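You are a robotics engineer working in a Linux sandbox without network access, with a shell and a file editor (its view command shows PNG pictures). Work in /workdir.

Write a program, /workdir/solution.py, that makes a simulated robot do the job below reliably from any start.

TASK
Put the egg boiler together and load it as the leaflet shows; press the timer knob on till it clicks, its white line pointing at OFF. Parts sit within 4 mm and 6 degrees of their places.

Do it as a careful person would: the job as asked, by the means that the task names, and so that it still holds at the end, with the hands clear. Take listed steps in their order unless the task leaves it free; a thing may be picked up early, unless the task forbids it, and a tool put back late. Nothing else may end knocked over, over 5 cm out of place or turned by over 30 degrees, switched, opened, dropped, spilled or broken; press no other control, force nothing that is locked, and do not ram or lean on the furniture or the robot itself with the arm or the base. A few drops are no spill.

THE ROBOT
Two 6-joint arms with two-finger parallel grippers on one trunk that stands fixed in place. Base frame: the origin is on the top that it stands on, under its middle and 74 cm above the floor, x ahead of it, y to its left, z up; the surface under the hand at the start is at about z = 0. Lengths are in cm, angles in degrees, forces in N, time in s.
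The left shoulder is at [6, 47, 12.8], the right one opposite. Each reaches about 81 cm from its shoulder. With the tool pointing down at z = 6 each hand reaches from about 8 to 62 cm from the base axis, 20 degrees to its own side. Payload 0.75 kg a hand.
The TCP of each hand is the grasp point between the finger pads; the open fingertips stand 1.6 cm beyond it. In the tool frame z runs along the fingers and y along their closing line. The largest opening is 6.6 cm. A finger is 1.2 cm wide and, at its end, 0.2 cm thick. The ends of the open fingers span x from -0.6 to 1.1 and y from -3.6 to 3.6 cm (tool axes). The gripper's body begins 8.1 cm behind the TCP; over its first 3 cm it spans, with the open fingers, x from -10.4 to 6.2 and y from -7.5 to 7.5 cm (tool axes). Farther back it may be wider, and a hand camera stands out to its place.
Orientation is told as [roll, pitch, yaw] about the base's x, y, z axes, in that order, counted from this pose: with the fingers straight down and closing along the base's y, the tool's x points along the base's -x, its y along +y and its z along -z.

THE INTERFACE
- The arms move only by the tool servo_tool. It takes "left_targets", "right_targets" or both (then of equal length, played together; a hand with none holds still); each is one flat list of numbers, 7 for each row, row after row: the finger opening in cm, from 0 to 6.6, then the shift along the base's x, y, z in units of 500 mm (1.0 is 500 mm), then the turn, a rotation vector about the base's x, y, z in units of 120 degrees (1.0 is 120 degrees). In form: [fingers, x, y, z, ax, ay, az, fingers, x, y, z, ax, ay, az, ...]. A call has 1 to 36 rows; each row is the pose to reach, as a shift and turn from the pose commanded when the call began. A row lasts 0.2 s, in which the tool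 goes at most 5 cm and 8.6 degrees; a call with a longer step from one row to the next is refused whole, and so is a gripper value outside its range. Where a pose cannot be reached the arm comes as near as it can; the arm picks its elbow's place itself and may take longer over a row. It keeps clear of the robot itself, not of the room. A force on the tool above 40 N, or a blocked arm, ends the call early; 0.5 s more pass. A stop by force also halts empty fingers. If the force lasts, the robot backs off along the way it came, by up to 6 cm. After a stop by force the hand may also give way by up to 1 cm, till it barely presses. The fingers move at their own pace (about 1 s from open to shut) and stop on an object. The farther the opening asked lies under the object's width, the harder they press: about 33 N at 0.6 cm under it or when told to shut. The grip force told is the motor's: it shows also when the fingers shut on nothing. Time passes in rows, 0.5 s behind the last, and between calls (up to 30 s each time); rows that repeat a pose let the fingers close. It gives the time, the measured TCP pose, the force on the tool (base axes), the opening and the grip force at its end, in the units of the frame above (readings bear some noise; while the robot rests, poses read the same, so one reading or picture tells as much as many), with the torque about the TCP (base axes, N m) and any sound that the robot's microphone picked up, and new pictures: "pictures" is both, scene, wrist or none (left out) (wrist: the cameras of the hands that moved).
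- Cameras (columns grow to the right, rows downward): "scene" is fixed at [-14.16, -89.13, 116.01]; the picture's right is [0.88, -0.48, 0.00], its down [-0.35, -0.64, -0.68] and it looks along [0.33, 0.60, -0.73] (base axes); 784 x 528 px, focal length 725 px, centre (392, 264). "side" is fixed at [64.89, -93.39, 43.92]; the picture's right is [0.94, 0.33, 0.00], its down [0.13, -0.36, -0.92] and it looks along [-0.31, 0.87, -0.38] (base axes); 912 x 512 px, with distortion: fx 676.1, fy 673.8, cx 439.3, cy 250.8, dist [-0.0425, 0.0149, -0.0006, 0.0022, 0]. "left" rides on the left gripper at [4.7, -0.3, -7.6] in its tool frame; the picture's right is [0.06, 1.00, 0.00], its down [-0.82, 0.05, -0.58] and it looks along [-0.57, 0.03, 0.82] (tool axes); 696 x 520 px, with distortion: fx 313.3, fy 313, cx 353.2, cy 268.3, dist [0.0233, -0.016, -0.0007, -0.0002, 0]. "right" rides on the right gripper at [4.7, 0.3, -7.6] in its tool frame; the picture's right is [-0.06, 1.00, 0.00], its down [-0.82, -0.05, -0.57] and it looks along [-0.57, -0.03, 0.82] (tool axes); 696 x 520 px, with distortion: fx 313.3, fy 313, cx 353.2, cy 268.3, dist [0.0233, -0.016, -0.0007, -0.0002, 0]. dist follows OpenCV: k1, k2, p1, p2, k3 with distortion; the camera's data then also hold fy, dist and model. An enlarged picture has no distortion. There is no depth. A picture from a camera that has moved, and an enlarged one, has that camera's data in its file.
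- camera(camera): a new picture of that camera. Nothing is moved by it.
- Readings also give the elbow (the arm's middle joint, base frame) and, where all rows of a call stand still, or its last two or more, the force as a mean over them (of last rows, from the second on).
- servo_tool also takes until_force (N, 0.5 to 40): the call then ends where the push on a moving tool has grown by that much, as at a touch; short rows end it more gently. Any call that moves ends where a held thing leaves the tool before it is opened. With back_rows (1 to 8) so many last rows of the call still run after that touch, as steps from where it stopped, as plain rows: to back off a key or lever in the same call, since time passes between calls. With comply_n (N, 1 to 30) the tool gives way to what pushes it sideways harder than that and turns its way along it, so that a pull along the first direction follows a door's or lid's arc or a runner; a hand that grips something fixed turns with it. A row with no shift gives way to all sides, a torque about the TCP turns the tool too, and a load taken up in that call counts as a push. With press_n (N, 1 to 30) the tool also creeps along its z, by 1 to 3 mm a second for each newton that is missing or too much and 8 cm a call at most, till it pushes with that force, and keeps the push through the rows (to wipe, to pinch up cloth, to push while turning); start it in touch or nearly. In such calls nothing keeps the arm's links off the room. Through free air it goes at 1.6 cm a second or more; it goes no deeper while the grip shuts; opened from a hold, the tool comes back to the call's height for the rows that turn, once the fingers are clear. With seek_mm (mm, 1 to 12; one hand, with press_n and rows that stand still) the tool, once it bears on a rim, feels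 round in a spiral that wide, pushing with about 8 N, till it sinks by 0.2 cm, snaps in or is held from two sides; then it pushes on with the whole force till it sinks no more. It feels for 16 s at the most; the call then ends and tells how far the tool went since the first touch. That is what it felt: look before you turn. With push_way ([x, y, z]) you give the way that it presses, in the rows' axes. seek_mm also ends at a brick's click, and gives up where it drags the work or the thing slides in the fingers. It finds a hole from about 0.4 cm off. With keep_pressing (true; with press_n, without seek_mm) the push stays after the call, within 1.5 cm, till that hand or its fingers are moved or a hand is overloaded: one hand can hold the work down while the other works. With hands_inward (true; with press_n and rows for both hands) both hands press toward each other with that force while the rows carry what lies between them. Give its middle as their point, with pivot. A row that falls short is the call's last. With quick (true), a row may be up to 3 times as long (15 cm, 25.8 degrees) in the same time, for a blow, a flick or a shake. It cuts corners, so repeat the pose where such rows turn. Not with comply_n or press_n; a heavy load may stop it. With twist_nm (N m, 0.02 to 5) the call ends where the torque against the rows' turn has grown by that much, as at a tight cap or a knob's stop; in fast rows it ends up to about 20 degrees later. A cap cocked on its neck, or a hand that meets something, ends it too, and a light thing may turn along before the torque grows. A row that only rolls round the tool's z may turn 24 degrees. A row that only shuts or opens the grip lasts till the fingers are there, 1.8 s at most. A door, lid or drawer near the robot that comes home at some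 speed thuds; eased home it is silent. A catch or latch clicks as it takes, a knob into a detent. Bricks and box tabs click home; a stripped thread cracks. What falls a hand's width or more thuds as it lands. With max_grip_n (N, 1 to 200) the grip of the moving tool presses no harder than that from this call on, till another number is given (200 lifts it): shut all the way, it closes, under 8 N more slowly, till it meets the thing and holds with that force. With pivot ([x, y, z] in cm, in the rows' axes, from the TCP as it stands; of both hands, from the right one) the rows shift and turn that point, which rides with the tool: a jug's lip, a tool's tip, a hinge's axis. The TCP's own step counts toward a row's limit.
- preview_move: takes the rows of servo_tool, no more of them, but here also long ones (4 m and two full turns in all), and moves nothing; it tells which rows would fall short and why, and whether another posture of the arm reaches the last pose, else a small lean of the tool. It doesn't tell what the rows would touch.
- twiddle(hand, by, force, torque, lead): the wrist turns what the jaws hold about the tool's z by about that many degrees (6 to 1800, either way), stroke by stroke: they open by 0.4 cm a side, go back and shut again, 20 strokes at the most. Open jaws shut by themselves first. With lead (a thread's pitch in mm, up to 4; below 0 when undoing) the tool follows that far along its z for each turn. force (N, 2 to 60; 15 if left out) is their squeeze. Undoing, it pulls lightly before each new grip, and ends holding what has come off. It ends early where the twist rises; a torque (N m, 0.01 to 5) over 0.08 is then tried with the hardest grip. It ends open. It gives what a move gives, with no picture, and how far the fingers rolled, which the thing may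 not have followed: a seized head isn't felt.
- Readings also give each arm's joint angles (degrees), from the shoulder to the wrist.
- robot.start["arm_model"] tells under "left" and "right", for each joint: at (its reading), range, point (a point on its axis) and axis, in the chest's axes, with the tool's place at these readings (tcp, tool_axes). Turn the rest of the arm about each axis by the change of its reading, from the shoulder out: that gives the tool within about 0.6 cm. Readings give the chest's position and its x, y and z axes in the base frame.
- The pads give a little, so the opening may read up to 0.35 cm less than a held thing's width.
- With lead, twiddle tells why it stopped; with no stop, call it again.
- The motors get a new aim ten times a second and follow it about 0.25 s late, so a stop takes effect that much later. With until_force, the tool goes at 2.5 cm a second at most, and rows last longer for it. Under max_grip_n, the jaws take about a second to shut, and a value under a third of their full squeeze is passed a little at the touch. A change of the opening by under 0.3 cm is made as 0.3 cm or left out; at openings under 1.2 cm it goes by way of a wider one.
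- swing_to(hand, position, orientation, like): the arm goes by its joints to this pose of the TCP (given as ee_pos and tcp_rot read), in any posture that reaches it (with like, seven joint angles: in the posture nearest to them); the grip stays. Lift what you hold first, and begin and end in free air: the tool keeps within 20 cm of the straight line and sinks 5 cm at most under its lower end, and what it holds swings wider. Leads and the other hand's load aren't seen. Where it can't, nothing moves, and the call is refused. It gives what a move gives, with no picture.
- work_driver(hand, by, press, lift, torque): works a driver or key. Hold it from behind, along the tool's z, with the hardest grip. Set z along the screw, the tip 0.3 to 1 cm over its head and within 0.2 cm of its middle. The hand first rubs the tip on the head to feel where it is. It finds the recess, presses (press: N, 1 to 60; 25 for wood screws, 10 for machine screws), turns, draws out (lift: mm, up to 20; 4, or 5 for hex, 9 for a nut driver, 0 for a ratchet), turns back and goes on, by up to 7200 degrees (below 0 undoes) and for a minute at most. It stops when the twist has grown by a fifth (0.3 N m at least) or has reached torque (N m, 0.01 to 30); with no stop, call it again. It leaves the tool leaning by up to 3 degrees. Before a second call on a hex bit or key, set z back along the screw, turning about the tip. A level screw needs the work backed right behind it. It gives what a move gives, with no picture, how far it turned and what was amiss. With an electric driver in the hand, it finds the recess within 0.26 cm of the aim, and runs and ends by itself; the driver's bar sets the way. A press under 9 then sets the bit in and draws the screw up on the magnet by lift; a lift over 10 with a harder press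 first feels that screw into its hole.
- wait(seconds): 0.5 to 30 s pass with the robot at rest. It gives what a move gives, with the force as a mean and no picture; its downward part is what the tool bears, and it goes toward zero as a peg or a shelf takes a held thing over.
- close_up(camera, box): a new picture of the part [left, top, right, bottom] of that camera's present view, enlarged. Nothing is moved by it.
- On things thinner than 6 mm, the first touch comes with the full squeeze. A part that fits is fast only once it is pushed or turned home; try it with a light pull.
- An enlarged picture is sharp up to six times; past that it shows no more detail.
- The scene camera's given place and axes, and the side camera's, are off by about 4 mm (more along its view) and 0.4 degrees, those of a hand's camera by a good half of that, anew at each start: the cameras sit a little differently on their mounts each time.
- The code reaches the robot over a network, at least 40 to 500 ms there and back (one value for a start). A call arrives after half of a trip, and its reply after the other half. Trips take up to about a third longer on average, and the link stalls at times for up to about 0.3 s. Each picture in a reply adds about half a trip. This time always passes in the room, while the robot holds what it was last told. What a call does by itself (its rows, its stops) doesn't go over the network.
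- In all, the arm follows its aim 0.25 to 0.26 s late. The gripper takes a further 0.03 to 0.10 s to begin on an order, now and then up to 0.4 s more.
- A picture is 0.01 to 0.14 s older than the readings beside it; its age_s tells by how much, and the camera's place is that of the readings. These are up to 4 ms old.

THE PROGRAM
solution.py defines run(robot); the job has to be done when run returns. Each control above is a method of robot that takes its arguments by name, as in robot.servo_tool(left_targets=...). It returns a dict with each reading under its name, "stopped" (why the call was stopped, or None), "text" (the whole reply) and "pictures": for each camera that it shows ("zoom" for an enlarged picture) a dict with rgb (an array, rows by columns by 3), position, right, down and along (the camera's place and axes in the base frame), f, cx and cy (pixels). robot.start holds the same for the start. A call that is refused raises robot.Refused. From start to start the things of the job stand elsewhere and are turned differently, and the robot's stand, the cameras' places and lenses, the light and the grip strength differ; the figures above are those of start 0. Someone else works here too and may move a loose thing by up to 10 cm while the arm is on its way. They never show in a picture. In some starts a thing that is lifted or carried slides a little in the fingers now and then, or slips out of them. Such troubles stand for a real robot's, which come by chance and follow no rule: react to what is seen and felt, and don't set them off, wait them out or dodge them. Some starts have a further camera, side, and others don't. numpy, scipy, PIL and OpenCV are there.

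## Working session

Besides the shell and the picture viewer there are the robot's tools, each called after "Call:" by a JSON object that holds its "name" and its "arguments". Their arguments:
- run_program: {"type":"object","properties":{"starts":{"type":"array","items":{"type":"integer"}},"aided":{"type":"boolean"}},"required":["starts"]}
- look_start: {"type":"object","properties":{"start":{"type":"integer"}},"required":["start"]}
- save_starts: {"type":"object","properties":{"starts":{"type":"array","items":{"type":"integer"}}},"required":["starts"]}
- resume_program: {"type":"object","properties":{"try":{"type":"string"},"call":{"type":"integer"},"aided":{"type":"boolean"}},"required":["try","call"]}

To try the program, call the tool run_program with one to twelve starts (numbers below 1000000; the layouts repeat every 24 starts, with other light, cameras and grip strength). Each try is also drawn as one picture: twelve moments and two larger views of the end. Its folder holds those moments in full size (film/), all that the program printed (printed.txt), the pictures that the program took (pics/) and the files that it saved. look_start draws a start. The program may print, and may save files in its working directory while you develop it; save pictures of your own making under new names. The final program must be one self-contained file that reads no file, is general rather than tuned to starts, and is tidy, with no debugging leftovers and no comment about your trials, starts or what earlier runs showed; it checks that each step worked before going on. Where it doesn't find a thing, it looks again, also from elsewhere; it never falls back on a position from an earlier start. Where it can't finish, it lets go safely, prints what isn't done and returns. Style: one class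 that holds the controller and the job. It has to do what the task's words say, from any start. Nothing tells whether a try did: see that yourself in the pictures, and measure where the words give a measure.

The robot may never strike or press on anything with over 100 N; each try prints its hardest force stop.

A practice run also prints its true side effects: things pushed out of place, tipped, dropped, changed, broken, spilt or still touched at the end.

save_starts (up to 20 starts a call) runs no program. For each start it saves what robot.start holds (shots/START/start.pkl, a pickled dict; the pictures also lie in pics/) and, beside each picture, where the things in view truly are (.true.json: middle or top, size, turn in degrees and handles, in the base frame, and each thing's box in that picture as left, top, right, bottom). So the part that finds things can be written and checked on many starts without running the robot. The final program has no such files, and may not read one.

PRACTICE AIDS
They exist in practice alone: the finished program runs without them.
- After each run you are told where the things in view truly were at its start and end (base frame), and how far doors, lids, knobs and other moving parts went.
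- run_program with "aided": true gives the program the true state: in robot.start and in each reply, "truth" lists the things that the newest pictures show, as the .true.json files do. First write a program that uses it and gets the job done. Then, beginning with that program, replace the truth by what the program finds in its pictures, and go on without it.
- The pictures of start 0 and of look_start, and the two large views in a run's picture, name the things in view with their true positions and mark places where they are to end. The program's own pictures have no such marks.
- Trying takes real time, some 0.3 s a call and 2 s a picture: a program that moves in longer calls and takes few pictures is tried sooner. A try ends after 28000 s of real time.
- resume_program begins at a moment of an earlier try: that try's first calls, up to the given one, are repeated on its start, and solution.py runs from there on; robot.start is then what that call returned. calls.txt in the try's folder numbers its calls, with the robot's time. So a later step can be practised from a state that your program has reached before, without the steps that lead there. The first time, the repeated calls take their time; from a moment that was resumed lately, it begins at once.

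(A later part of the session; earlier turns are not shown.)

```bash
cd /workdir && sed -n 1,420p core.py
```

```text
"""Assemble and load the egg boiler as its leaflet shows.

Every part has a model of its shape. Its outline is fitted to the cameras' pictures in one Kalman
filter that also learns the arms' joint offsets and the cameras' mounts. Grasps are chosen by reach
and clearance, and each part is looked at again once it has been let go.
Lengths are in cm and angles in radians unless they are written with DEG.
"""
import heapq
import re
from collections import Counter, namedtuple
from contextlib import suppress
from functools import lru_cache, partial

import cv2
import numpy as np
from scipy.spatial import ConvexHull
from scipy.spatial.transform import Rotation

DEG = np.pi / 180
HANDS = ("left", "right")
JOINT_AXES = (2, 1, 1, 2, 1, 2)


# ---------------------------------------------------------------- rigid motions (4 x 4, stackable)

def rigid(shift=(0, 0, 0), turn=(0, 0, 0)):
    shift, turn = np.broadcast_arrays(np.asarray(shift, float), np.asarray(turn, float))
    T = np.zeros(shift.shape[:-1] + (4, 4))
    T[..., :3, :3] = Rotation.from_rotvec(turn.reshape(-1, 3).copy()).as_matrix().reshape(T[..., :3, :3].shape)
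    T[..., :3, 3], T[..., 3, 3] = shift, 1
    return T


def about(axis, angle):
    return rigid(turn=np.multiply.outer(angle, np.eye(3)[axis]))


def along(axis, length):
    return rigid(np.multiply.outer(length, np.eye(3)[axis]))


def turn_of(T):
    return Rotation.from_matrix(T[..., :3, :3].reshape(-1, 3, 3)).as_rotvec().reshape(T.shape[:-2] + (3,))


def moved(T, points):
    return points @ T[..., :3, :3].swapaxes(-1, -2) + T[..., None, :3, 3]


def lean_of(T):
    return np.arctan2(norm(T[..., :2, 2]), T[..., 2, 2])


def adjoint(T):
    """Turns a twist (turn, shift) in the frame T into one in T's parent."""
    R = T[:3, :3]
    return np.block([[R, 0 * R], [np.cross(T[:3, 3], R.T).T, R]])


def norm(vectors):
    return np.linalg.norm(vectors, axis=-1)


def unit(vectors):
    return vectors / (norm(vectors)[..., None] + 1e-12)


inv = np.linalg.inv


# ---------------------------------------------------------------- shapes

# Weights on the log of (red, green, blue, the least of them, the most) that rise where a picture
# passes onto a thing of that colour.
COLOURS = {"red": (1, -1, 0, 0, 0), "yellow": (.5, .5, -1, 0, 0), "white": (.3, -.6, .3, 1, -.55),
           "black": (-.4, -.35, -.25, 0, 0), "steel": (-.1, -.5, 1, 0, 0), "haze": (0, 0, 1, 0, 0)}
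WEIGHTS = np.array(list(COLOURS.values()))
WHITE = list(COLOURS).index("white")
CELL = 0.025


def channels(rgb):
    return np.log(np.dstack([rgb, rgb.min(-1), rgb.max(-1)]) + 12)


def band(r0, r1, z0, z1):
    return [(r0, z0), (r1, z0), (r1, z1), (r0, z1)]


def solid(profile, colour=None, at=(0, 0), half=(0, 0), kind="opaque", lowest=-9, key=False):
    """An (r, z) profile swept round a point, or round a rectangle with the half sides `half`.

    It holds a distance table and samples of its edges with the normals of the faces that meet there.
    kind is opaque, clear, hole (cuts the solids before it) or mark (an outline without a body).
    Edges under `lowest` are left out. A key solid is one that shows how its part is turned.
    """
    profile, at, half = np.array(profile, float), np.array(at, float), np.array(half, float)
    count = 96 if profile[:, 0].max() > 3 else 48
    angle = np.arange(count + 1) * 2 * np.pi / count
    facet = np.c_[np.cos(angle), np.sin(angle)]
    out = unit(facet[1:] + facet[:-1])
    core = at + np.sign(out) * half
    rim, rim_out = core, out
    if half.any():
        for side in facet[:-1:count // 4].round():
            across = np.array([-side[1], side[0]])
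            offsets = np.linspace(-1, 1, 30)[:, None] * across * half
            rim, rim_out = np.r_[rim, at + side * half + offsets], np.r_[rim_out, side + 0 * offsets]
    step = np.roll(profile, -1, 0) - profile
    normal = unit(np.c_[step[:, 1], -step[:, 0]])

    def swept(rz, directions, origin=0):
        return np.c_[origin + rz[0] * directions, np.full(len(directions), rz[1])]

    edges = []
    for i, corner in enumerate(profile):
        if corner[0] > 0 and (kind != "hole" or corner[0] == profile[:, 0].min()):
            edges.append((swept(corner, rim_out, rim), swept(normal[i - 1], rim_out), swept(normal[i], rim_out)))
        if normal[i, 0] > 0.05 and kind != "hole":
            pieces = int(norm(step[i]) / 0.25) + 1
            edges += [(swept(corner + (k + 0.5) / pieces * step[i], out, core), swept(normal[i], facet[:-1]),
                       swept(normal[i], facet[1:])) for k in range(pieces)]
    edges = np.concatenate(edges, axis=1)
    low = np.array([-3, profile[:, 1].min() - 3])
    filled = np.zeros(((profile.max(0) + 3 - low) / CELL).astype(int)[::-1], np.uint8)
    for mirror in (1, -1):
        cv2.fillPoly(filled, [((profile * (mirror, 1) - low) / CELL).round().astype(np.int32)], 1)
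    table = CELL * (cv2.distanceTransform(1 - filled, cv2.DIST_L2, 0) - cv2.distanceTransform(filled, cv2.DIST_L2, 0))
    colour = list(COLOURS).index(colour) if colour else -1
    return {"colour": colour, "kind": kind, "key": key, "at": at, "half": half, "low": low, "table": table,
            "bore": profile[:, 0].min(), "edges": edges[:, edges[0, :, 2] > lowest]}


def distance(body, points):
    """From points to a solid, negative inside; a hole has its bore for an inside. True up to 3 cm."""
    r = norm(np.maximum(np.abs(points[..., :2] - body["at"]) - body["half"], 0))
    if body["kind"] == "hole":
        return r - body["bore"]
    rows, columns = body["table"].shape
    return body["table"][np.clip((points[..., 2] - body["low"][1]) / CELL + 0.5, 0, rows - 1).astype(int),
                         np.minimum((r - body["low"][0]) / CELL + 0.5, columns - 1).astype(int)]


def shape(solids, circles, turns=1, **more):
    """A part: its solids, the (radius, height, colour, sign) circles by which it is first spotted,
    and how many of its turns about z look alike (0: all of them)."""
    points = np.concatenate([s["edges"][0] for s in solids])
    hull = points[ConvexHull(points).vertices]
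    hull = hull[np.unique((hull / 0.8).round(), axis=0, return_index=True)[1]]
    middle = (points.min(0) + points.max(0)) / 2
    return {"solids": solids, "circles": circles, "turns": turns, "hull": hull, "middle": middle,
            "radius": norm(points - middle).max(), **more}


def holes(places, bore, colour):
    return [solid(band(bore, bore + 1, 0, .4), colour, place, kind="hole", key=True) for place in places]


def post(top, colour=None):
    return solid([(0, .4), (.5, .4), (.5, top - 1.3), (.8, top - 1.3), (.8, top), (0, top)], colour)


EGG_HOLES = [(3.1, 3.1), (3.1, -3.1), (-3.1, -3.1), (-3.1, 3.1)]
CUP_HOLES = [(0, 4.1), (0, -4.1)]
EGG = [(2.15 * np.sin(a) * (1 + .11 * np.cos(a)), -2.85 * np.cos(a)) for a in np.linspace(0, np.pi, 33)]
# Directions spread evenly over the sphere, among which an egg's axis is sought.
AXES = np.array([(np.sqrt(1 - z * z) * np.cos(2.39996 * i), np.sqrt(1 - z * z) * np.sin(2.39996 * i), z)
                 for i, z in enumerate(np.linspace(-1, 1, 4000))])

# Origins lie under the middle of each part, an egg's at its middle. The base's x points at OFF.
SHAPES = {
    "base": shape([
        solid([(6.67, 6.2), (8.35, 6.2), (8.35, 7), (7.65, 7), (7.65, 7.8), (7.45, 7.8), (7.45, 7), (6.67, 7)],
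              "black"),
        solid(band(4.78, 5.25, 4, 4.37), "black"),
        solid([(0, 0), (8.28, 0), (8.28, 6.1), (6.9, 6.1), (6.9, 3.95), (0, 3.95)]),
        solid(band(0, 1.8, 0, 3.1), "black", (9.5, 0), (2.15, 1.65), lowest=.2, key=True)],
        [(8.35, 6.6, "black", 1), (6.67, 6.4, "black", -1), (4.78, 3.4, "black", -1)]),
    "knob": shape([solid([(0, 0), (1.4, 0), (1.365, 1.78), (0, 1.78)], "red"),
                   solid(band(0, .02, 1.78, 1.8), "white", (.66, 0), (.67, .11), "mark", key=True)],
                  [(1.4, 1.1, "red", 1)]),
    "dish": shape([solid(band(0, 4.6, 1.56, 1.6), "steel", kind="mark"),
                   solid([(0, 0), (4.6, 0), (4.6, 1.5), (4.5, 1.5), (4.5, .1), (0, .1)])], [(4.6, 1.6, "steel", 1)], 0),
    "egg rack": shape([solid(band(0, 7.27, 0, .4), "red"), *holes(EGG_HOLES, 1.74, "red"), post(5.2, "red")],
                      [(7.2, .3, "red", 1)], 4),
    "egg": shape([solid(EGG, "white")], [(2.3, 2.4, "white", 1)], 0),
    "ring": shape([solid([(7.9, 0), (8.15, 0), (8.15, 6), (7.65, 6), (7.65, 6.8), (7.45, 6.8), (7.45, 6), (6.7, 6),
                          (6.7, 5.7), (7.9, 5.7)], "haze", kind="clear")],
                  [(6.7, 5.8, "haze", -1), (8.15, 5.8, "haze", 1)], 0),
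    "cup rack": shape([solid(band(0, 7.24, 0, .4), "white"), *holes(CUP_HOLES, 2.34, "white"), post(4.6)],
                      [(7.2, .3, "white", 1)], 2),
    "cup": shape([solid(band(0, 2.8, 1.3, 2.8), "yellow"),
                  solid([(0, 0), (1.5, 0), (2.1, .6), (2.1, 1.3), (0, 1.3)], "yellow", lowest=.9)],
                 [(2.8, 2.1, "yellow", 1)], 0),
    "lid": shape([solid([(0, 0), (8.15, 0), (8.15, 2.6), (7, 4.6), (3.8, 6.1), (0, 6.12)], "haze", kind="clear"),
                  solid([(0, 6.12), (.9, 6.12), (.9, 7.15), (1.5, 7.15), (1.5, 8.32), (0, 8.4)], "black")],
                 [(1.5, 7.7, "black", 1), (8.15, 1.5, "haze", 1)], 0),
}
PARTS = ["base", "knob", "dish", "egg rack", "egg 1", "egg 2", "egg 3", "egg 4", "ring", "cup rack",
         "cup 1", "cup 2", "lid"]
PROBES = [(0, 0), (0, 0), (.15, .15), (-.15, -.15), (.15, -.15), (-.15, .15)]  # offsets for a part that catches
BOARD = 0.8
SWELL = 0.5
Setback = RuntimeError  # a step did not work; the job recovers and tries again


def kind_of(name):
    return name.rstrip(" 1234")


def parts_of(kind):
    return [name for name in PARTS if kind_of(name) == kind]


def other_of(hand):
    return HANDS[hand == "left"]


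# The gripper in its tool frame, as convex blocks; the fingers' y counts from their pads.
FINGER = [[(x, y, 1.6) for x in (-.08, .9) for y in (0, .17)]
          + [(-2, .5, -3), (2.4, .5, -3), (-1.9, 2.8, -3), (1.9, 2.8, -3)],
          [(x, y, z) for x, z in ((-2, -3), (2.3, -2.6), (3.1, -3.3), (3.1, -4.6), (-2.6, -4.3), (-2, -7.5), (2, -7.5))
           for y in (.5, 2.9)]]
TIP = np.array([.41, 0, 1.6])
BODY = [[(x, y, z) for x in xs for y in (-wide, wide) for z in zs] for xs, wide, zs in (
    ((-2.3, 2.3), 7.5, (-7.2, -10.2)), ((2.3, 6.2), 1.2, (-6.6, -8.9)), ((-10.8, -3), 2.8, (-9.2, -14)),
    ((-3.5, 3.2), 3.2, (-10, -22)))]


def gripper_blocks(opening):
    return [(np.array(block) + (0, opening / 2, 0)) * (1, side, 1) for block in FINGER for side in (1, -1)] + [
        np.array(block, float) for block in BODY]


@lru_cache
def gripper_cloud(opening):
    """Points on the gripper's edges; the two fingertips come first."""
    lines = [np.linspace(block[a], block[b], int(norm(block[a] - block[b]) / (.5 if i < 2 else 1.3)) + 2)
             for i, block in enumerate(gripper_blocks(opening))
             for a, b in {tuple(sorted(face[[k, k - 1]])) for face in ConvexHull(block).simplices for k in range(3)}]
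    return np.unique(np.concatenate(lines).round(1), axis=0)


# How each kind is gripped: at (r, z), with the fingertips `reach` beyond that and, given room, `deeper`
# still; the width there, the openings to come and to go with, the squeeze (N), the most that the tool may
# lean (degrees), the heights over its seat from which the part comes down and at which it enters, and
# how far it is carried in a row.
Grip = namedtuple("Grip", "r z reach deeper width come go force lean above enters pace")
GRIPS = {
    "knob": Grip(0, 1.2, .5, .2, 2.8, 4, 3.5, 200, 45, 3, 1.2, 3),
    "dish": Grip(4.55, 1.35, .35, .5, .1, 2.5, .6, 200, 20, 5, .9, 3),
    "egg rack": Grip(0, 4.55, .5, .7, 1.6, 6.6, 4, 200, 45, 3.5, 1.3, 3),
    "egg": Grip(0, -.3, .8, .6, 4.3, 6.5, 5.4, 19, 55, 4, .9, 1.6),
    "ring": Grip(7.42, 5.85, .8, .6, 1.45, 4, 2.8, 200, 35, 7, 1.3, 3),
    "cup rack": Grip(0, 3.95, .5, .7, 1.6, 6.6, 4, 200, 50, 3.5, 1.3, 3),
    "cup": Grip(0, 2.15, .4, .3, 5.6, 6.6, 6.6, 12, 45, 3.5, 1.4, 2),
    "lid": Grip(0, 7.75, .5, .6, 3, 6.6, 5, 200, 55, 6, 1.3, 3),
}

# What each kind rests on in the end, and where.
SEATS = {"knob": ("base", [(10.83, 0, 3.02)]), "dish": ("base", [(0, 0, 4)]), "egg rack": ("base", [(0, 0, 7)]),
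         "egg": ("egg rack", [(*hole, 2.2) for hole in EGG_HOLES]), "ring": ("base", [(0, 0, 7)]),
         "cup rack": ("ring", [(0, 0, 6)]), "cup": ("cup rack", [(*hole, -.9) for hole in CUP_HOLES]),
         "lid": ("ring", [(0, 0, 6)])}


class EggBoilerJob:
    """The controller of both arms and the job that they do."""

    def __init__(self, robot):
        self.robot = robot
        model = robot.start["arm_model"]
        self.shoulder = {h: np.add(model[h]["point"][1], robot.start["chest position"]) for h in HANDS}
        joints = np.array([model["left"]["point"][j] for j in (1, 3, 5)] + [model["left"]["tcp"]])
        self.links = norm(np.diff(joints, axis=0))
        self.limits = DEG * np.array([(-170, 170), (-90, 78), (22, 163), (-168, 168), (16, 121), (-168, 168)])
        self.sag, self.play = DEG * np.array([(0, -1.1, -.6, 0, 0, 0), (.3, .7, .4, .12, .12, .3)])
        self.stiffness = np.array([4300, 26500, 22700, 1040, 3710, 1040])  # N cm for each radian
        self.slack = {h: np.zeros(6) for h in HANDS}
        self.opening = {h: 6.6 for h in HANDS}
        self.begun, self.done, self.gaps, self.surveys, self.tried = set(), set(), {}, 0, []
        self.tries, self.clicked, self.hand, self.source = Counter(), False, "left", None
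        self.reading = robot.start
        self.joints = {h: self.read_joints(h) for h in HANDS}
        self.lens = {name: robot.start["pictures"][name] for name in HANDS}

        # The filter: six errors (turn, shift) for each frame, and for each arm's joint offsets.
        frames = list(HANDS) + [c + " camera" for c in self.lens] + PARTS
        self.slot = {n: slice(6 * i, 6 * i + 6) for i, n in enumerate(frames + [h + " joints" for h in HANDS])}
        self.cov = np.eye(6 * len(self.slot))
        self.offset = {h: np.zeros(6) for h in HANDS}
        self.parent, self.local, self.votes = {}, {}, {}
        for hand in HANDS:
            self.put(hand, rigid(), None, .2 * DEG, .1)
            self.cov[self.slot[hand + " joints"], self.slot[hand + " joints"]] = np.diag(
                (DEG * np.array([2, 1, 1.2, 3.5, 2, 3.5])) ** 2)
        for name, lens in self.lens.items():
            T = rigid(lens["position"])
            T[:3, :3] = np.transpose([lens["right"], lens["down"], lens["along"]])
            self.put(name + " camera", rigid(T[:3, 3], turn_of(T)), name, .4 * DEG, .4)

    # ------------------------------------------------------------ kinematics

    def chain(self, hand, q):
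        """The frames of the six joints and of the tool, for angles (heading, upper arm's lean, elbow,
        forearm's roll, wrist's bend, tool's roll)."""
        upper, fore, tool = self.links
        frames = [rigid(self.shoulder[hand])]
        for i, (axis, length) in enumerate(zip(JOINT_AXES, (0, upper, 0, fore, 0, tool))):
            frames.append(frames[-1] @ about(axis, q[..., i]) @ along(2, length))
        return frames

    def angles(self, hand, T, least=0):
        """Joint angles for tool poses, with the wrist bent forward and the elbow up and bent by `least` or more."""
        upper, fore, tool = self.links
        wrist = T[..., :3, 3] - tool * T[..., :3, 2] - self.shoulder[hand]
        span = norm(wrist)
        heading = np.arctan2(wrist[..., 1], wrist[..., 0])
        elbow = np.arccos(np.clip((span ** 2 - upper ** 2 - fore ** 2) / (2 * upper * fore), -1, np.cos(least)))
        lean = np.arccos(wrist[..., 2] / span) - np.arctan2(fore * np.sin(elbow), upper + fore * np.cos(elbow))
        R = inv(about(2, heading) @ about(1, lean + elbow)) @ T
        return np.stack([heading, lean, elbow, np.arctan2(R[..., 1, 2], R[..., 0, 2]),
                         np.arccos(np.clip(R[..., 2, 2], -1, 1)), np.arctan2(R[..., 2, 1], -R[..., 2, 0])], -1)

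    def read_joints(self, hand):
        turn = Rotation.from_euler("xyz", self.reading[hand + "_tcp_rot"], degrees=True).as_rotvec()
        return self.angles(hand, rigid(self.reading[hand + "_ee_pos"], turn) @ about(1, np.pi))

    def solve(self, hand, T):
        """The joint readings at which the tool truly stands at T. The elbow never straightens, or it might flip."""
        return self.angles(hand, T @ inv(self.local[hand]), 19 * DEG) - self.offset[hand]

    def strain(self, hand, T, roughly=False):
        """How awkward poses are for the arm; infinite where it cannot take them. Those that it needs to
        take only roughly may lie beyond its reach."""
        q = self.solve(hand, T)
        room = np.minimum(q - self.limits[:, 0], self.limits[:, 1] - q)
        cost = np.maximum(1 - room / (DEG * np.array([20, 10, 20, 20, 15, 20])), 0) ** 2 @ (1, 1, 2, 1, 1, 1)
        allowed = (room > 0) | roughly & (np.arange(6) == 2) & (q < np.pi / 2)
        return np.where(allowed.all(-1), cost + .05 * (q[..., [3, 5]] ** 2).sum(-1), np.inf)

    # ------------------------------------------------------------ the filter

    def pose(self, name):
        if name in HANDS:
            return self.tool_poses(name, self.joints[name])
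        return self.pose(self.parent[name]) @ self.local[name] if self.parent[name] else self.local[name]

    def twists(self, name):
        """How each of the filter's errors moves that frame."""
        S = self.twists(self.parent[name]) if self.parent[name] else np.zeros((6, len(self.cov)))
        S[:, self.slot[name]] = adjoint(self.pose(name))
        if name in HANDS:
            frames = self.chain(name, self.joints[name] + self.offset[name])
            S[:, self.slot[name + " joints"]] = np.transpose(
                [adjoint(T)[:, axis] for T, axis in zip(frames, JOINT_AXES)])
        return S

    def put(self, name, T, parent, turn, shift, pivot=(0, 0, 0)):
        """Set a frame anew, unsure by `turn` about `pivot` and by `shift`, in its own axes."""
        self.parent[name], self.local[name] = parent, inv(self.pose(parent)) @ T if parent else T
        self.cov[self.slot[name]] = self.cov[:, self.slot[name]] = 0
        self.loosen(name, turn, shift, pivot)

    def loosen(self, name, turn, shift, pivot=(0, 0, 0)):
        spread = adjoint(rigid(pivot)) * np.r_[np.broadcast_to(turn, 3), np.broadcast_to(shift, 3)]
        self.cov[self.slot[name], self.slot[name]] += spread @ spread.T

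    def nudge(self, change):
        for name, T in self.local.items():
            self.local[name] = T @ rigid(change[self.slot[name]][3:], change[self.slot[name]][:3])
        for hand in HANDS:
            self.offset[hand] = self.offset[hand] + change[self.slot[hand + " joints"]]

    def snapshot(self):
        return tuple(part.copy() for part in (self.parent, self.local, self.offset, self.votes, self.cov))

    def restore(self, state):
        self.parent, self.local, self.offset, self.votes, self.cov = (part.copy() for part in state)

    def known(self):
        """The parts whose poses are known, with those of all that they rest on."""
        names = []
        for name in PARTS:
            if name in self.local and self.parent[name] in (None, *HANDS, *names):
                names.append(name)
        return names

    def carried(self, name):
        return name in HANDS or bool(self.parent[name]) and self.carried(self.parent[name])

    def forget(self, name):
        self.local.pop(name, None)
        self.votes.pop(name, None)

    def middle(self, name):
        return moved(self.pose(name), SHAPES[kind_of(name)]["middle"][None])[0]

    # ------------------------------------------------------------ seeing

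    def project(self, view, points):
        """Pixels and depths of points in the base frame."""
        seen = moved(inv(self.pose(view["frame"])), points)
        depth = np.maximum(seen[..., 2], .1)
        return seen[..., :2] / depth[..., None] * view["f"] + (view["cx"] - .5, view["cy"] - .5), depth

    def picture(self, camera, points=None, margin=1.5):
        """A picture enlarged round these points, or of the whole view; None if they lie outside it."""
        size = np.array(self.lens[camera]["rgb"].shape[1::-1])
        low, high = np.zeros(2), size
        if points is not None:
            pixels, depth = self.project({**self.lens[camera], "frame": camera + " camera"}, points)
            pad = margin * self.lens[camera]["f"] / depth.mean()
            low, high = np.maximum(pixels.min(0) - pad, 0), np.minimum(pixels.max(0) + pad, size)
            if (high - low < pad).any():
                return None
            half = size / 2 * max(((high - low) / size).max(), 1 / 5)
            centre = np.clip((low + high) / 2, half, size - half)
            low, high = centre - half, centre + half
        reply = self.robot.close_up(camera=camera, box=[int(round(c)) for c in (*low, *high)])
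```

```bash
cd /workdir && sed -n 420,800p core.py
```

```text
        reply = self.robot.close_up(camera=camera, box=[int(round(c)) for c in (*low, *high)])
        self.listen(reply)
        shot = reply["pictures"]["zoom"]
        return {"frame": camera + " camera", "f": shot["f"], "cx": shot["cx"], "cy": shot["cy"], "size": size,
                "image": cv2.GaussianBlur(shot["rgb"].astype(np.float32), (0, 0), 1)}

    @staticmethod
    def sample(image, pixels):
        pixels = pixels.astype(np.float32)
        return cv2.remap(image, pixels[..., 0], pixels[..., 1], cv2.INTER_LINEAR, borderMode=cv2.BORDER_REPLICATE)

    def in_view(self, view, points):
        """Which points lie in the picture and behind neither gripper."""
        pixels, depth = self.project(view, points)
        free = (pixels > 4).all(-1) & (pixels < view["size"] - 5).all(-1) & (depth > 1)
        for hand in HANDS:
            to_tool = inv(self.pose(hand))
            eye, ends = (to_tool @ self.pose(view["frame"]))[:3, 3], moved(to_tool, points[free])
            blocks = gripper_blocks(self.reading[hand + "_gripper_width"])
            hidden = np.zeros(len(ends), bool)
            for block in blocks[:4] if view["frame"].startswith(hand) else blocks:
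                planes = ConvexHull(block).equations
                gap, rate = .15 - planes[:, 3] - planes[:, :3] @ eye, (ends - eye) @ planes[:, :3].T + 1e-9
                hidden |= (np.where(rate < 0, gap / rate, 0).max(1, initial=0)
                           < np.where(rate > 0, gap / rate, 1).min(1, initial=1))
            free[free] = ~hidden
        return free

    def outline(self, view, name, T, spacing=5, others=True):
        """The part's outline as it would show at T: its points, their normals and (key flag, colour, 0)."""
        eye = (inv(T) @ self.pose(view["frame"]))[:3, 3]
        found = []
        for body in SHAPES[kind_of(name)]["solids"]:
            if body["colour"] >= 0:
                points, one, two = body["edges"]
                a, b = ((eye - points) * one).sum(1), ((eye - points) * two).sum(1)
                keep = np.nonzero(a * b < 0)[0]
                cells = self.project(view, moved(T, points[keep]))[0] // spacing
                keep = keep[np.unique(cells @ (1e5, 1), return_index=True)[1]]
                normals = unit(np.abs(b[keep, None]) * one[keep] + np.abs(a[keep, None]) * two[keep])
                found.append(np.stack([points[keep], normals, 0 * normals + (body["key"], body["colour"], 0)]))
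        edge = np.concatenate(found, axis=1)
        edge = edge[:, self.in_view(view, moved(T, edge[0]))]
        # Drop what a solid hides, a clear one from close by, and what has its own colour for a background.
        start = moved(T, edge[0] + .1 * edge[1])
        ray = unit(self.pose(view["frame"])[:3, 3] - start)
        keep = np.ones(len(start), bool)
        for other in [name] + [n for n in self.known() if others and n != name]:
            model, to_part = SHAPES[kind_of(other)], inv(T if other == name else self.pose(other))
            origin, way = moved(to_part, start), ray @ to_part[:3, :3].T
            nearest = ((model["middle"] - origin) * way).sum(1)
            near = np.nonzero(keep & (norm(origin + nearest[:, None] * way - model["middle"]) < model["radius"]))[0]
            steps = nearest[near, None] + np.arange(model["radius"], -model["radius"], -.03 * spacing)
            trace = origin[near, None] + steps[..., None] * way[near, None]
            hit = np.zeros(steps.shape, int)
            for body in model["solids"]:
                if body["kind"] != "mark":
                    inside, alike = distance(body, trace) < 0, edge[2, near, 1:2] == body["colour"]
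                    if body["kind"] == "clear" and other != name:
                        alike = edge[2, near, 1:2] == WHITE
                        inside &= (np.abs(steps) < 1.5) & (alike | (steps > 0))
                    hit = np.where(inside, (1 + alike) * (body["kind"] != "hole"), hit)
            first = np.arange(len(near)), (hit > 0).argmax(1)
            keep[near] = (hit[first] == 0) | (hit[first] == 1) & (steps[first] < .3)
        return edge[:, keep]

    def trace(self, view, T, edge):
        """An outline in the picture: pixels, outward directions, and how a twist moves it outward."""
        points, camera = moved(T, edge[0]), self.pose(view["frame"])
        pixels, depth = self.project(view, points)
        out = unit(edge[1] @ T[:3, :3].T @ camera[:3, :2])
        slope = np.c_[out * view["f"], -(out * (pixels - (view["cx"], view["cy"]))).sum(1)] / depth[:, None]
        slope = slope @ camera[:3, :3].T
        return pixels, out, np.c_[np.cross(points, slope), slope]

    def best_shift(self, view, pixels, out, edge, window):
        """The shift of an outline within the window that best parts its colours, and its score."""
        step = max(1.5, window / 12)
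        grid = np.mgrid[-window:window + .1:step, -window:window + .1:step].reshape(2, -1, 1).transpose(1, 2, 0)
        inner, outer = (channels(self.sample(view["image"], pixels + grid + side * (step + 1) * out))
                        for side in (-1, 1))
        score = np.clip(((inner - outer) * WEIGHTS[edge[2, :, 1].astype(int)]).sum(2), -.1, .25).mean(1) / .25
        best = (score - .03 * norm(grid[:, 0]) / window).argmax()
        return grid[best, 0], score[best]

    def edges(self, view, pixels, out, edge, reach, shaded=False):
        """The likeliest edge across each outline point, and its strength from 0 to 1. In the hand's
        shade, white may be darker than its background."""
        steps = np.arange(-reach - 2, reach + 2.1, .5)
        line = pixels[:, None] + steps[:, None] * out[:, None]
        rgb = sum(self.sample(view["image"], line + side * out[:, None, ::-1] * (1, -1)) for side in (-2, 0, 2)) / 3
        feature = (channels(rgb) * WEIGHTS[edge[2, :, 1:2].astype(int)]).sum(2)
        drop, change, steps = (feature[:, :-4] - feature[:, 4:]) / 2, norm(rgb[:, :-4] - rgb[:, 4:]), steps[2:-2]
        if shaded:
            drop = np.maximum(drop, (edge[2, :, 1:2] == WHITE) * .4 * change / (norm(rgb[:, 2:-2]) + 20))
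        before, here, after = change[:, :-2], change[:, 1:-1], change[:, 2:]
        drop = np.where((here > before) & (here >= after), np.maximum(drop[:, 1:-1] - .006, 0), 0)
        best = (drop / (drop + .08) * np.exp(-(steps[1:-1] / reach) ** 2)).argmax(1)
        at = np.arange(len(pixels)), best
        fine = np.clip((before[at] - after[at]) / np.minimum(before[at] - 2 * here[at] + after[at], -1e-6), -1, 1)
        return pixels + (steps[best + 1] + fine / 4)[:, None] * out, drop[at] / (drop[at] + .015)

    def fit(self, view, name, keys=True, fixed=None):
        """Update the filter from the part's outline, with or without its key solids, or from a fixed one.
        Gives the share of it that the picture bears out, or None if too little of it is in view."""
        def outline():
            whole = self.outline(view, name, self.pose(name)) if fixed is None else fixed
            return whole[:, whole[2, :, 0] <= keys]

        edge, change = outline(), np.zeros(len(self.cov))
        if edge.shape[1] < 12:
            return None
        prior = inv(self.cov)
        S = self.twists(name) - self.twists(view["frame"])
        pixels, out, slope = self.trace(view, self.pose(name), edge)
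        doubt = np.sqrt(np.einsum("ij,jk,ik->i", slope, S @ self.cov @ S.T, slope)).max()
        depth = self.project(view, moved(self.pose(name), edge[0]))[1].mean()
        scale = view["f"] / depth
        shift, _ = self.best_shift(view, pixels, out, edge, min(3 * doubt + 3, (5 if name == "base" else 3) * scale))
        noise, swell = np.hypot(.5, .02 * scale), 0
        for turn, reach in enumerate(np.geomspace(np.clip(doubt, 4, max(4, .8 * scale)), 2 + noise, 6)):
            if turn in (2, 4):
                edge = outline()
                if edge.shape[1] < 12:
                    return 0
            pixels, out, _ = self.trace(view, self.pose(name), edge)
            target, strength = self.edges(view, pixels + shift * (turn == 0), out, edge, reach, depth < 20)
            S = self.twists(name) - self.twists(view["frame"])
            miss = ((pixels + shift * (turn == 0) - target) * out).sum(1) - swell
            for _ in range(3):
                weight = strength / (1 + (miss / max(noise, reach / 3)) ** 2) ** 2 * min(1, 40 / len(miss)) / noise ** 2
                pixels, _, slope = self.trace(view, self.pose(name), edge)
                miss = ((pixels - target) * out).sum(1)
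                # Blur swells or shrinks a whole outline by part of a pixel; that is estimated along.
                share = weight / (weight.sum() + 1 / SWELL ** 2)
                weighed = (slope - share @ slope).T * weight
                information = prior + S.T @ (weighed @ slope) @ S
                step = np.linalg.solve(information, -prior @ change - S.T @ (weighed @ miss))
                self.nudge(step)
                change += step
                miss += slope @ (S @ step)
                swell = share @ miss
                miss -= swell
        self.cov = inv(information)
        self.cov = (self.cov + self.cov.T) / 2
        borne, key = strength / (1 + (miss / (2 * noise)) ** 4), edge[2, :, 0] > 0
        if name in self.votes:
            self.vote(view, name, target, out, weight)
        support = min(borne.mean(), borne[key].mean() + .15) if key.sum() > 8 else borne.mean()
        return support - max(change @ prior @ change - 25, 0) / 100

    def vote(self, view, name, pixels, out, weight):
        """Add up how badly each axis explains an egg's outline. One view leaves two axes open, which
        mirror each other; the sum over several views tells them apart."""
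        rays = (pixels - (view["cx"] - .5, view["cy"] - .5)) / view["f"]
        normals = unit(np.c_[out, -(out * rays).sum(1)]) @ self.pose(view["frame"])[:3, :3].T
        cosines = np.linspace(-1, 1, 101)
        extent = (np.c_[np.sqrt(1 - cosines ** 2), cosines] @ np.transpose(EGG)).max(1)
        gaps = np.interp(AXES @ normals.T, cosines, extent)
        gaps -= gaps @ (np.linalg.pinv(normals * np.sqrt(weight)[:, None]) * np.sqrt(weight)).T @ normals.T
        pixel = norm(self.middle(name) - self.pose(view["frame"])[:3, 3]) / view["f"]
        cost = np.log(1 + gaps ** 2 / (.02 ** 2 + pixel ** 2 / 4)) @ weight * 20 / (weight.sum() + 1e-9)
        self.votes[name] = self.votes[name] + cost

    def favoured(self, name):
        """Poses of an egg where it is, with its axes in the order of the votes."""
        x, y, z = AXES[np.argsort(self.votes[name])[:150]].T
        return rigid(self.pose(name)[:3, 3]) @ about(2, np.arctan2(y, x)) @ about(1, np.arccos(z))

    def point(self, name, T):
        self.put(name, T, self.parent[name], (.08, .08, .01), .7)

    def match(self, view, name, keys=True):
        """Fit the part. An egg is then turned to the axis that its views favour, if that is another."""
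        support, votes = self.fit(view, name, keys), self.votes.get(name)
        if support and name in self.votes and votes[AXES @ self.pose(name)[:3, 2] > .98].min() > votes.min() + 1:
            self.point(name, self.favoured(name)[0])
            support, self.votes[name] = self.fit(view, name), votes
        return support

    def unsettle(self, name, shift):
        """Allow for a part's having moved by about `shift`. What stands on the table or has been seen
        to sit right keeps its height, and but for an egg it stays flat."""
        model, egg = SHAPES[kind_of(name)], kind_of(name) == "egg"
        free = self.parent[name] in HANDS or (not self.parent[name] if egg else name in self.begun - self.done)
        self.loosen(name, np.array([free or egg, free or egg, model["turns"] > 0]) * shift / model["radius"],
                    np.array([1, 1, free or .1 * egg]) * shift, model["middle"])

    def track(self, view, name):
        """Fit a known part and, if that goes poorly, once more as if it had moved. The freer a fit, the more of
        it must be borne out. Gives that share: 0 if the part is not there, None if the view cannot tell."""
        before = best = self.snapshot()
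        seen = 0
        for shift in (0, .7):
            if seen < self.enough(name) + .15:
                self.restore(before)
                if shift and name in self.votes:
                    self.point(name, self.likeliest(view, name, self.favoured(name)[:150:4], .6)[0])
                self.unsettle(name, shift)
                S = adjoint(inv(self.pose(name)))[3:] @ (self.twists(name) - self.twists(view["frame"]))
                needed = max(seen, self.enough(name) - .07) + .175 * ((S @ self.cov @ S.T).diagonal().max() > .4)
                support = self.match(view, name)
                if support is None and not shift:
                    seen = None
                    break
                if support and support > needed:
                    seen, best = support, self.snapshot()
        self.restore(best)
        return seen

    @staticmethod
    def enough(name):
        return {"ring": .3, "lid": .3, "base": .4, "egg": .5}.get(kind_of(name), .5)

    def hull(self, *names):
        return np.concatenate([moved(self.pose(name), SHAPES[kind_of(name)]["hull"]) for name in names])

    def look(self, camera, *names):
        """Take a close picture of these parts and track them; tells of the last one."""
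        view = self.picture(camera, self.hull(*names))
        return view and [self.track(view, name) for name in names][-1]

    def discover(self, view, name):
        """Search a whole picture for the part, and make sure of it in a close one."""
        before = self.snapshot()
        if not self.find(view, name):
            return False
        turned = self.pose(name) @ about(2, np.arange(0, 360, 45) * DEG)
        close = self.picture(view["frame"].split()[0], moved(turned, SHAPES[kind_of(name)]["hull"]).reshape(-1, 3))
        spot = np.r_[self.pose(name)[:2, 3], self.level(name) if self.parent[name] else 0]
        self.restore(before)
        return self.find(close, name, [spot])

    def level(self, name):
        """How much higher the part rests on the boiler than on the table; 0 before its turn has come."""
        return self.places(name)[0][2] - self.lies(name)[0, 2, 3] if name in self.begun else 0

    def spots(self, view, name, level):
        """Free places at this level at which the picture shows the part's circles, the best first."""
        cell = .25
        x, y = np.mgrid[6:68:cell, -62:62:cell]
        ground = np.dstack([x, y, np.full(x.shape, level)])
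        score, circles = 0, SHAPES[kind_of(name)]["circles"]
        for radius, height, colour, sign in circles:
            points = ground + (0, 0, height + BOARD)
            feature = channels(self.sample(view["image"], self.project(view, points)[0])) @ COLOURS[colour]
            slope = np.array(np.gradient(cv2.GaussianBlur(feature, (0, 0), 1.2)))
            free = cv2.resize(self.in_view(view, points[::4, ::4].reshape(-1, 3)).astype(float).reshape(
                points[::4, ::4].shape[:2]), feature.shape[::-1]) > .9
            slope *= free / (np.hypot(*slope) + .02)
            cells = int(radius / cell) + 5
            offsets = np.mgrid[-cells:cells + 1, -cells:cells + 1] * cell
            span = np.hypot(*offsets) + 1e-9
            ring = np.exp(-((span - radius) / .35) ** 2)
            kernels = -sign * offsets / span * ring / ring.sum() / len(circles)
            score = score + sum(cv2.filter2D(s, -1, k, borderType=cv2.BORDER_CONSTANT) for s, k in zip(slope, kernels))
        peaks = (score == cv2.dilate(score, np.ones((11, 11)))) & (score > .15)
        if level:
            peaks &= norm(ground[..., :2] - self.places(name)[0][:2]) < 11
        for other in self.known():
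            if self.parent[other] not in HANDS and (kind_of(other) == kind_of(name) or not level):
                peaks &= norm(ground[..., :2] - self.middle(other)[:2]) > .55 * SHAPES[kind_of(other)]["radius"] + 1
        return list(ground[peaks][np.argsort(-score[peaks])][:4])

    def lies(self, name):
        """The ways in which a loose part may rest, as poses over a point of the table."""
        if kind_of(name) == "egg":
            lying = along(2, 2.3) @ about(2, np.arange(0, 360, 20) * DEG) @ about(1, 90 * DEG)
            return np.concatenate([along(2, [3, 4.2]), lying])
        return along(2, [0 if name == "base" else .7])

    def put_loose(self, name, T, level=0):
        """Enter a part that rests at about T, on the table or, higher up, on the boiler."""
        support = SEATS[kind_of(name)][0] if level else None
        if kind_of(name) == "egg":
            self.put(name, T, support, (.2, .2, .01), 1)
            self.votes[name] = (3. * (np.abs(AXES[:, 2] - .65) < .3) + 5 * (AXES[:, 2] < -.35)) * (not level)
        else:
            tilt, height = {"base": (.1, .03), "ring": (4, .4), "lid": (4, .4)}.get(
                name, (6, .6) if name in self.begun else (.5, .4))
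            self.put(name, T, support, (tilt * DEG, tilt * DEG, .15 if SHAPES[kind_of(name)]["turns"] else .01),
                     (2, 2, height))

    def likeliest(self, view, name, poses, slip):
        """These poses of the part, ordered by how well the picture shows it, or else its key solids,
        within `slip` cm of them."""
        scores, keyed = np.zeros(len(poses)), SHAPES[kind_of(name)]["turns"]
        for i, T in enumerate(poses):
            edge = self.outline(view, name, T, 8, others=False)
            edge = edge[:, edge[2, :, 0] > 0] if keyed else edge
            if edge.shape[1] > 2:
                scale = view["f"] / self.project(view, T[None, :3, 3])[1][0]
                pixels, out, _ = self.trace(view, T, edge)
                scores[i] = self.best_shift(view, pixels, out, edge, max(slip * scale, 1.5))[1]
                scores[i] = (scores[i] - .3) * len(pixels) if keyed else scores[i]
        return poses[np.argsort(-scores)]

    def find(self, view, name, spots=None):
        """Search a picture for a part whose place is not known. All over the picture its round body is
        sought; at given spots its turn is found too."""
        self.forget(name)
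        before, best = self.snapshot(), (self.enough(name) + (.1 if kind_of(name) == "egg" else .05), None)
        turns, closely = SHAPES[kind_of(name)]["turns"], spots is not None
        twins = [other for other in self.known() if kind_of(other) == kind_of(name)]
        if not closely:
            spots = [spot for level in {0, self.level(name)} for spot in self.spots(view, name, level)]
        for spot in spots:
            for T in self.likeliest(view, name, rigid(spot) @ self.lies(name), .6)[:2]:
                self.put_loose(name, T, spot[2])
                support = self.match(view, name, keys=False)
                if turns and closely and support:
                    turned = self.pose(name) @ about(2, np.arange(0, 360 / turns, 3) * DEG)
                    T = self.likeliest(view, name, turned, .1)[0]
                    self.restore(before)
                    self.put_loose(name, T, spot[2])
                    support = self.fit(view, name)
                if (support and support > best[0] and self.shown(view, name, closely) > .7
                        and not any(norm(self.middle(name) - self.middle(twin)) < 3 for twin in twins)):
                    best = support, self.snapshot()
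                self.restore(before)
        if best[1]:
            self.restore(best[1])
        return bool(best[1])

    def shown(self, view, name, keys=True):
        """The share of the part's solids, of the key ones or of the others, that lies in the picture's free area."""
        groups = [[body["edges"][0, ::5] for body in SHAPES[kind_of(name)]["solids"] if body["key"] == key]
                  for key in {False, keys}]
        return min(self.in_view(view, moved(self.pose(name), np.concatenate(group))).mean()
                   for group in groups if group)

    def find_fingers(self, hand):
        """Learn from the open fingertips how the camera sits on its hand."""
        eye, pieces = self.local[hand + " camera"][:3, 3], []
        for side in (1, -1):
            corners = np.array([(1.15, .74, .6), (.9, .17, 1.6), (.9, 0, 1.6), (-.08, 0, 1.6), (-.5, .115, .6)])
            corners = (corners + (0, self.reading[hand + "_gripper_width"] / 2, 0)) * (1, side, 1)
            for a, b in zip(corners[[0, 2, 3]], corners[[1, 3, 4]]):
                points = a + np.linspace(.15, .85, 10)[:, None] * (b - a)
                normals = unit(np.cross(b - a, points - eye))
                normals *= np.sign(normals @ (a - corners.mean(0)))[:, None]
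                pieces.append([points, normals, 0 * points + (0, list(COLOURS).index("black"), 0)])
        edge = np.concatenate(pieces, axis=1)
        view, before = self.picture(hand, moved(self.pose(hand), edge[0]), .8), self.snapshot()
        if self.fit(view, hand, fixed=edge) < .6:
            self.restore(before)
            return False
        return True

    # ------------------------------------------------------------ moving

    def listen(self, reply):
        """The knob snaps on, and pops when it comes off again."""
        for sound in re.findall("snap|click|pop", str(reply.get("heard"))):
            self.clicked = sound != "pop"

    def note(self, reply):
        """Take in a reply's readings. What the arm's model misses fades as the arm moves on."""
        self.reading = reply
        self.listen(reply)
        for hand in HANDS:
            q = self.read_joints(hand)
            travel = norm(q - self.joints[hand])
            self.joints[hand] = q
            if travel > .3 * DEG:
                kept = .9 * np.exp(-travel / (60 * DEG))
                self.local[hand] = rigid(kept * self.local[hand][:3, 3], kept * turn_of(self.local[hand]))
                self.cov[self.slot[hand]] *= kept
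                self.cov[:, self.slot[hand]] *= kept
                self.loosen(hand, .2 * DEG * np.sqrt(1 - kept ** 2), .1 * np.sqrt(1 - kept ** 2))

    def follow(self, hand, path, rest=1, **options):
        """Drive through joint readings, one a row. Each joint's aim leads it by its sag and its play,
        which makes up for weight and friction. Tells whether the arm got through."""
        last, slack, aims = self.joints[hand], self.slack[hand], []
        origin = last + slack
        for q in path:
            going = np.abs(q - last) > .04 * DEG
            slack, last = np.where(going, np.sign(q - last) * self.play, slack), np.where(going, q, last)
            aims.append(last + slack)
        poses = self.chain(hand, np.array([origin] + aims + aims[-1:] * rest) + self.sag)[-1]
```

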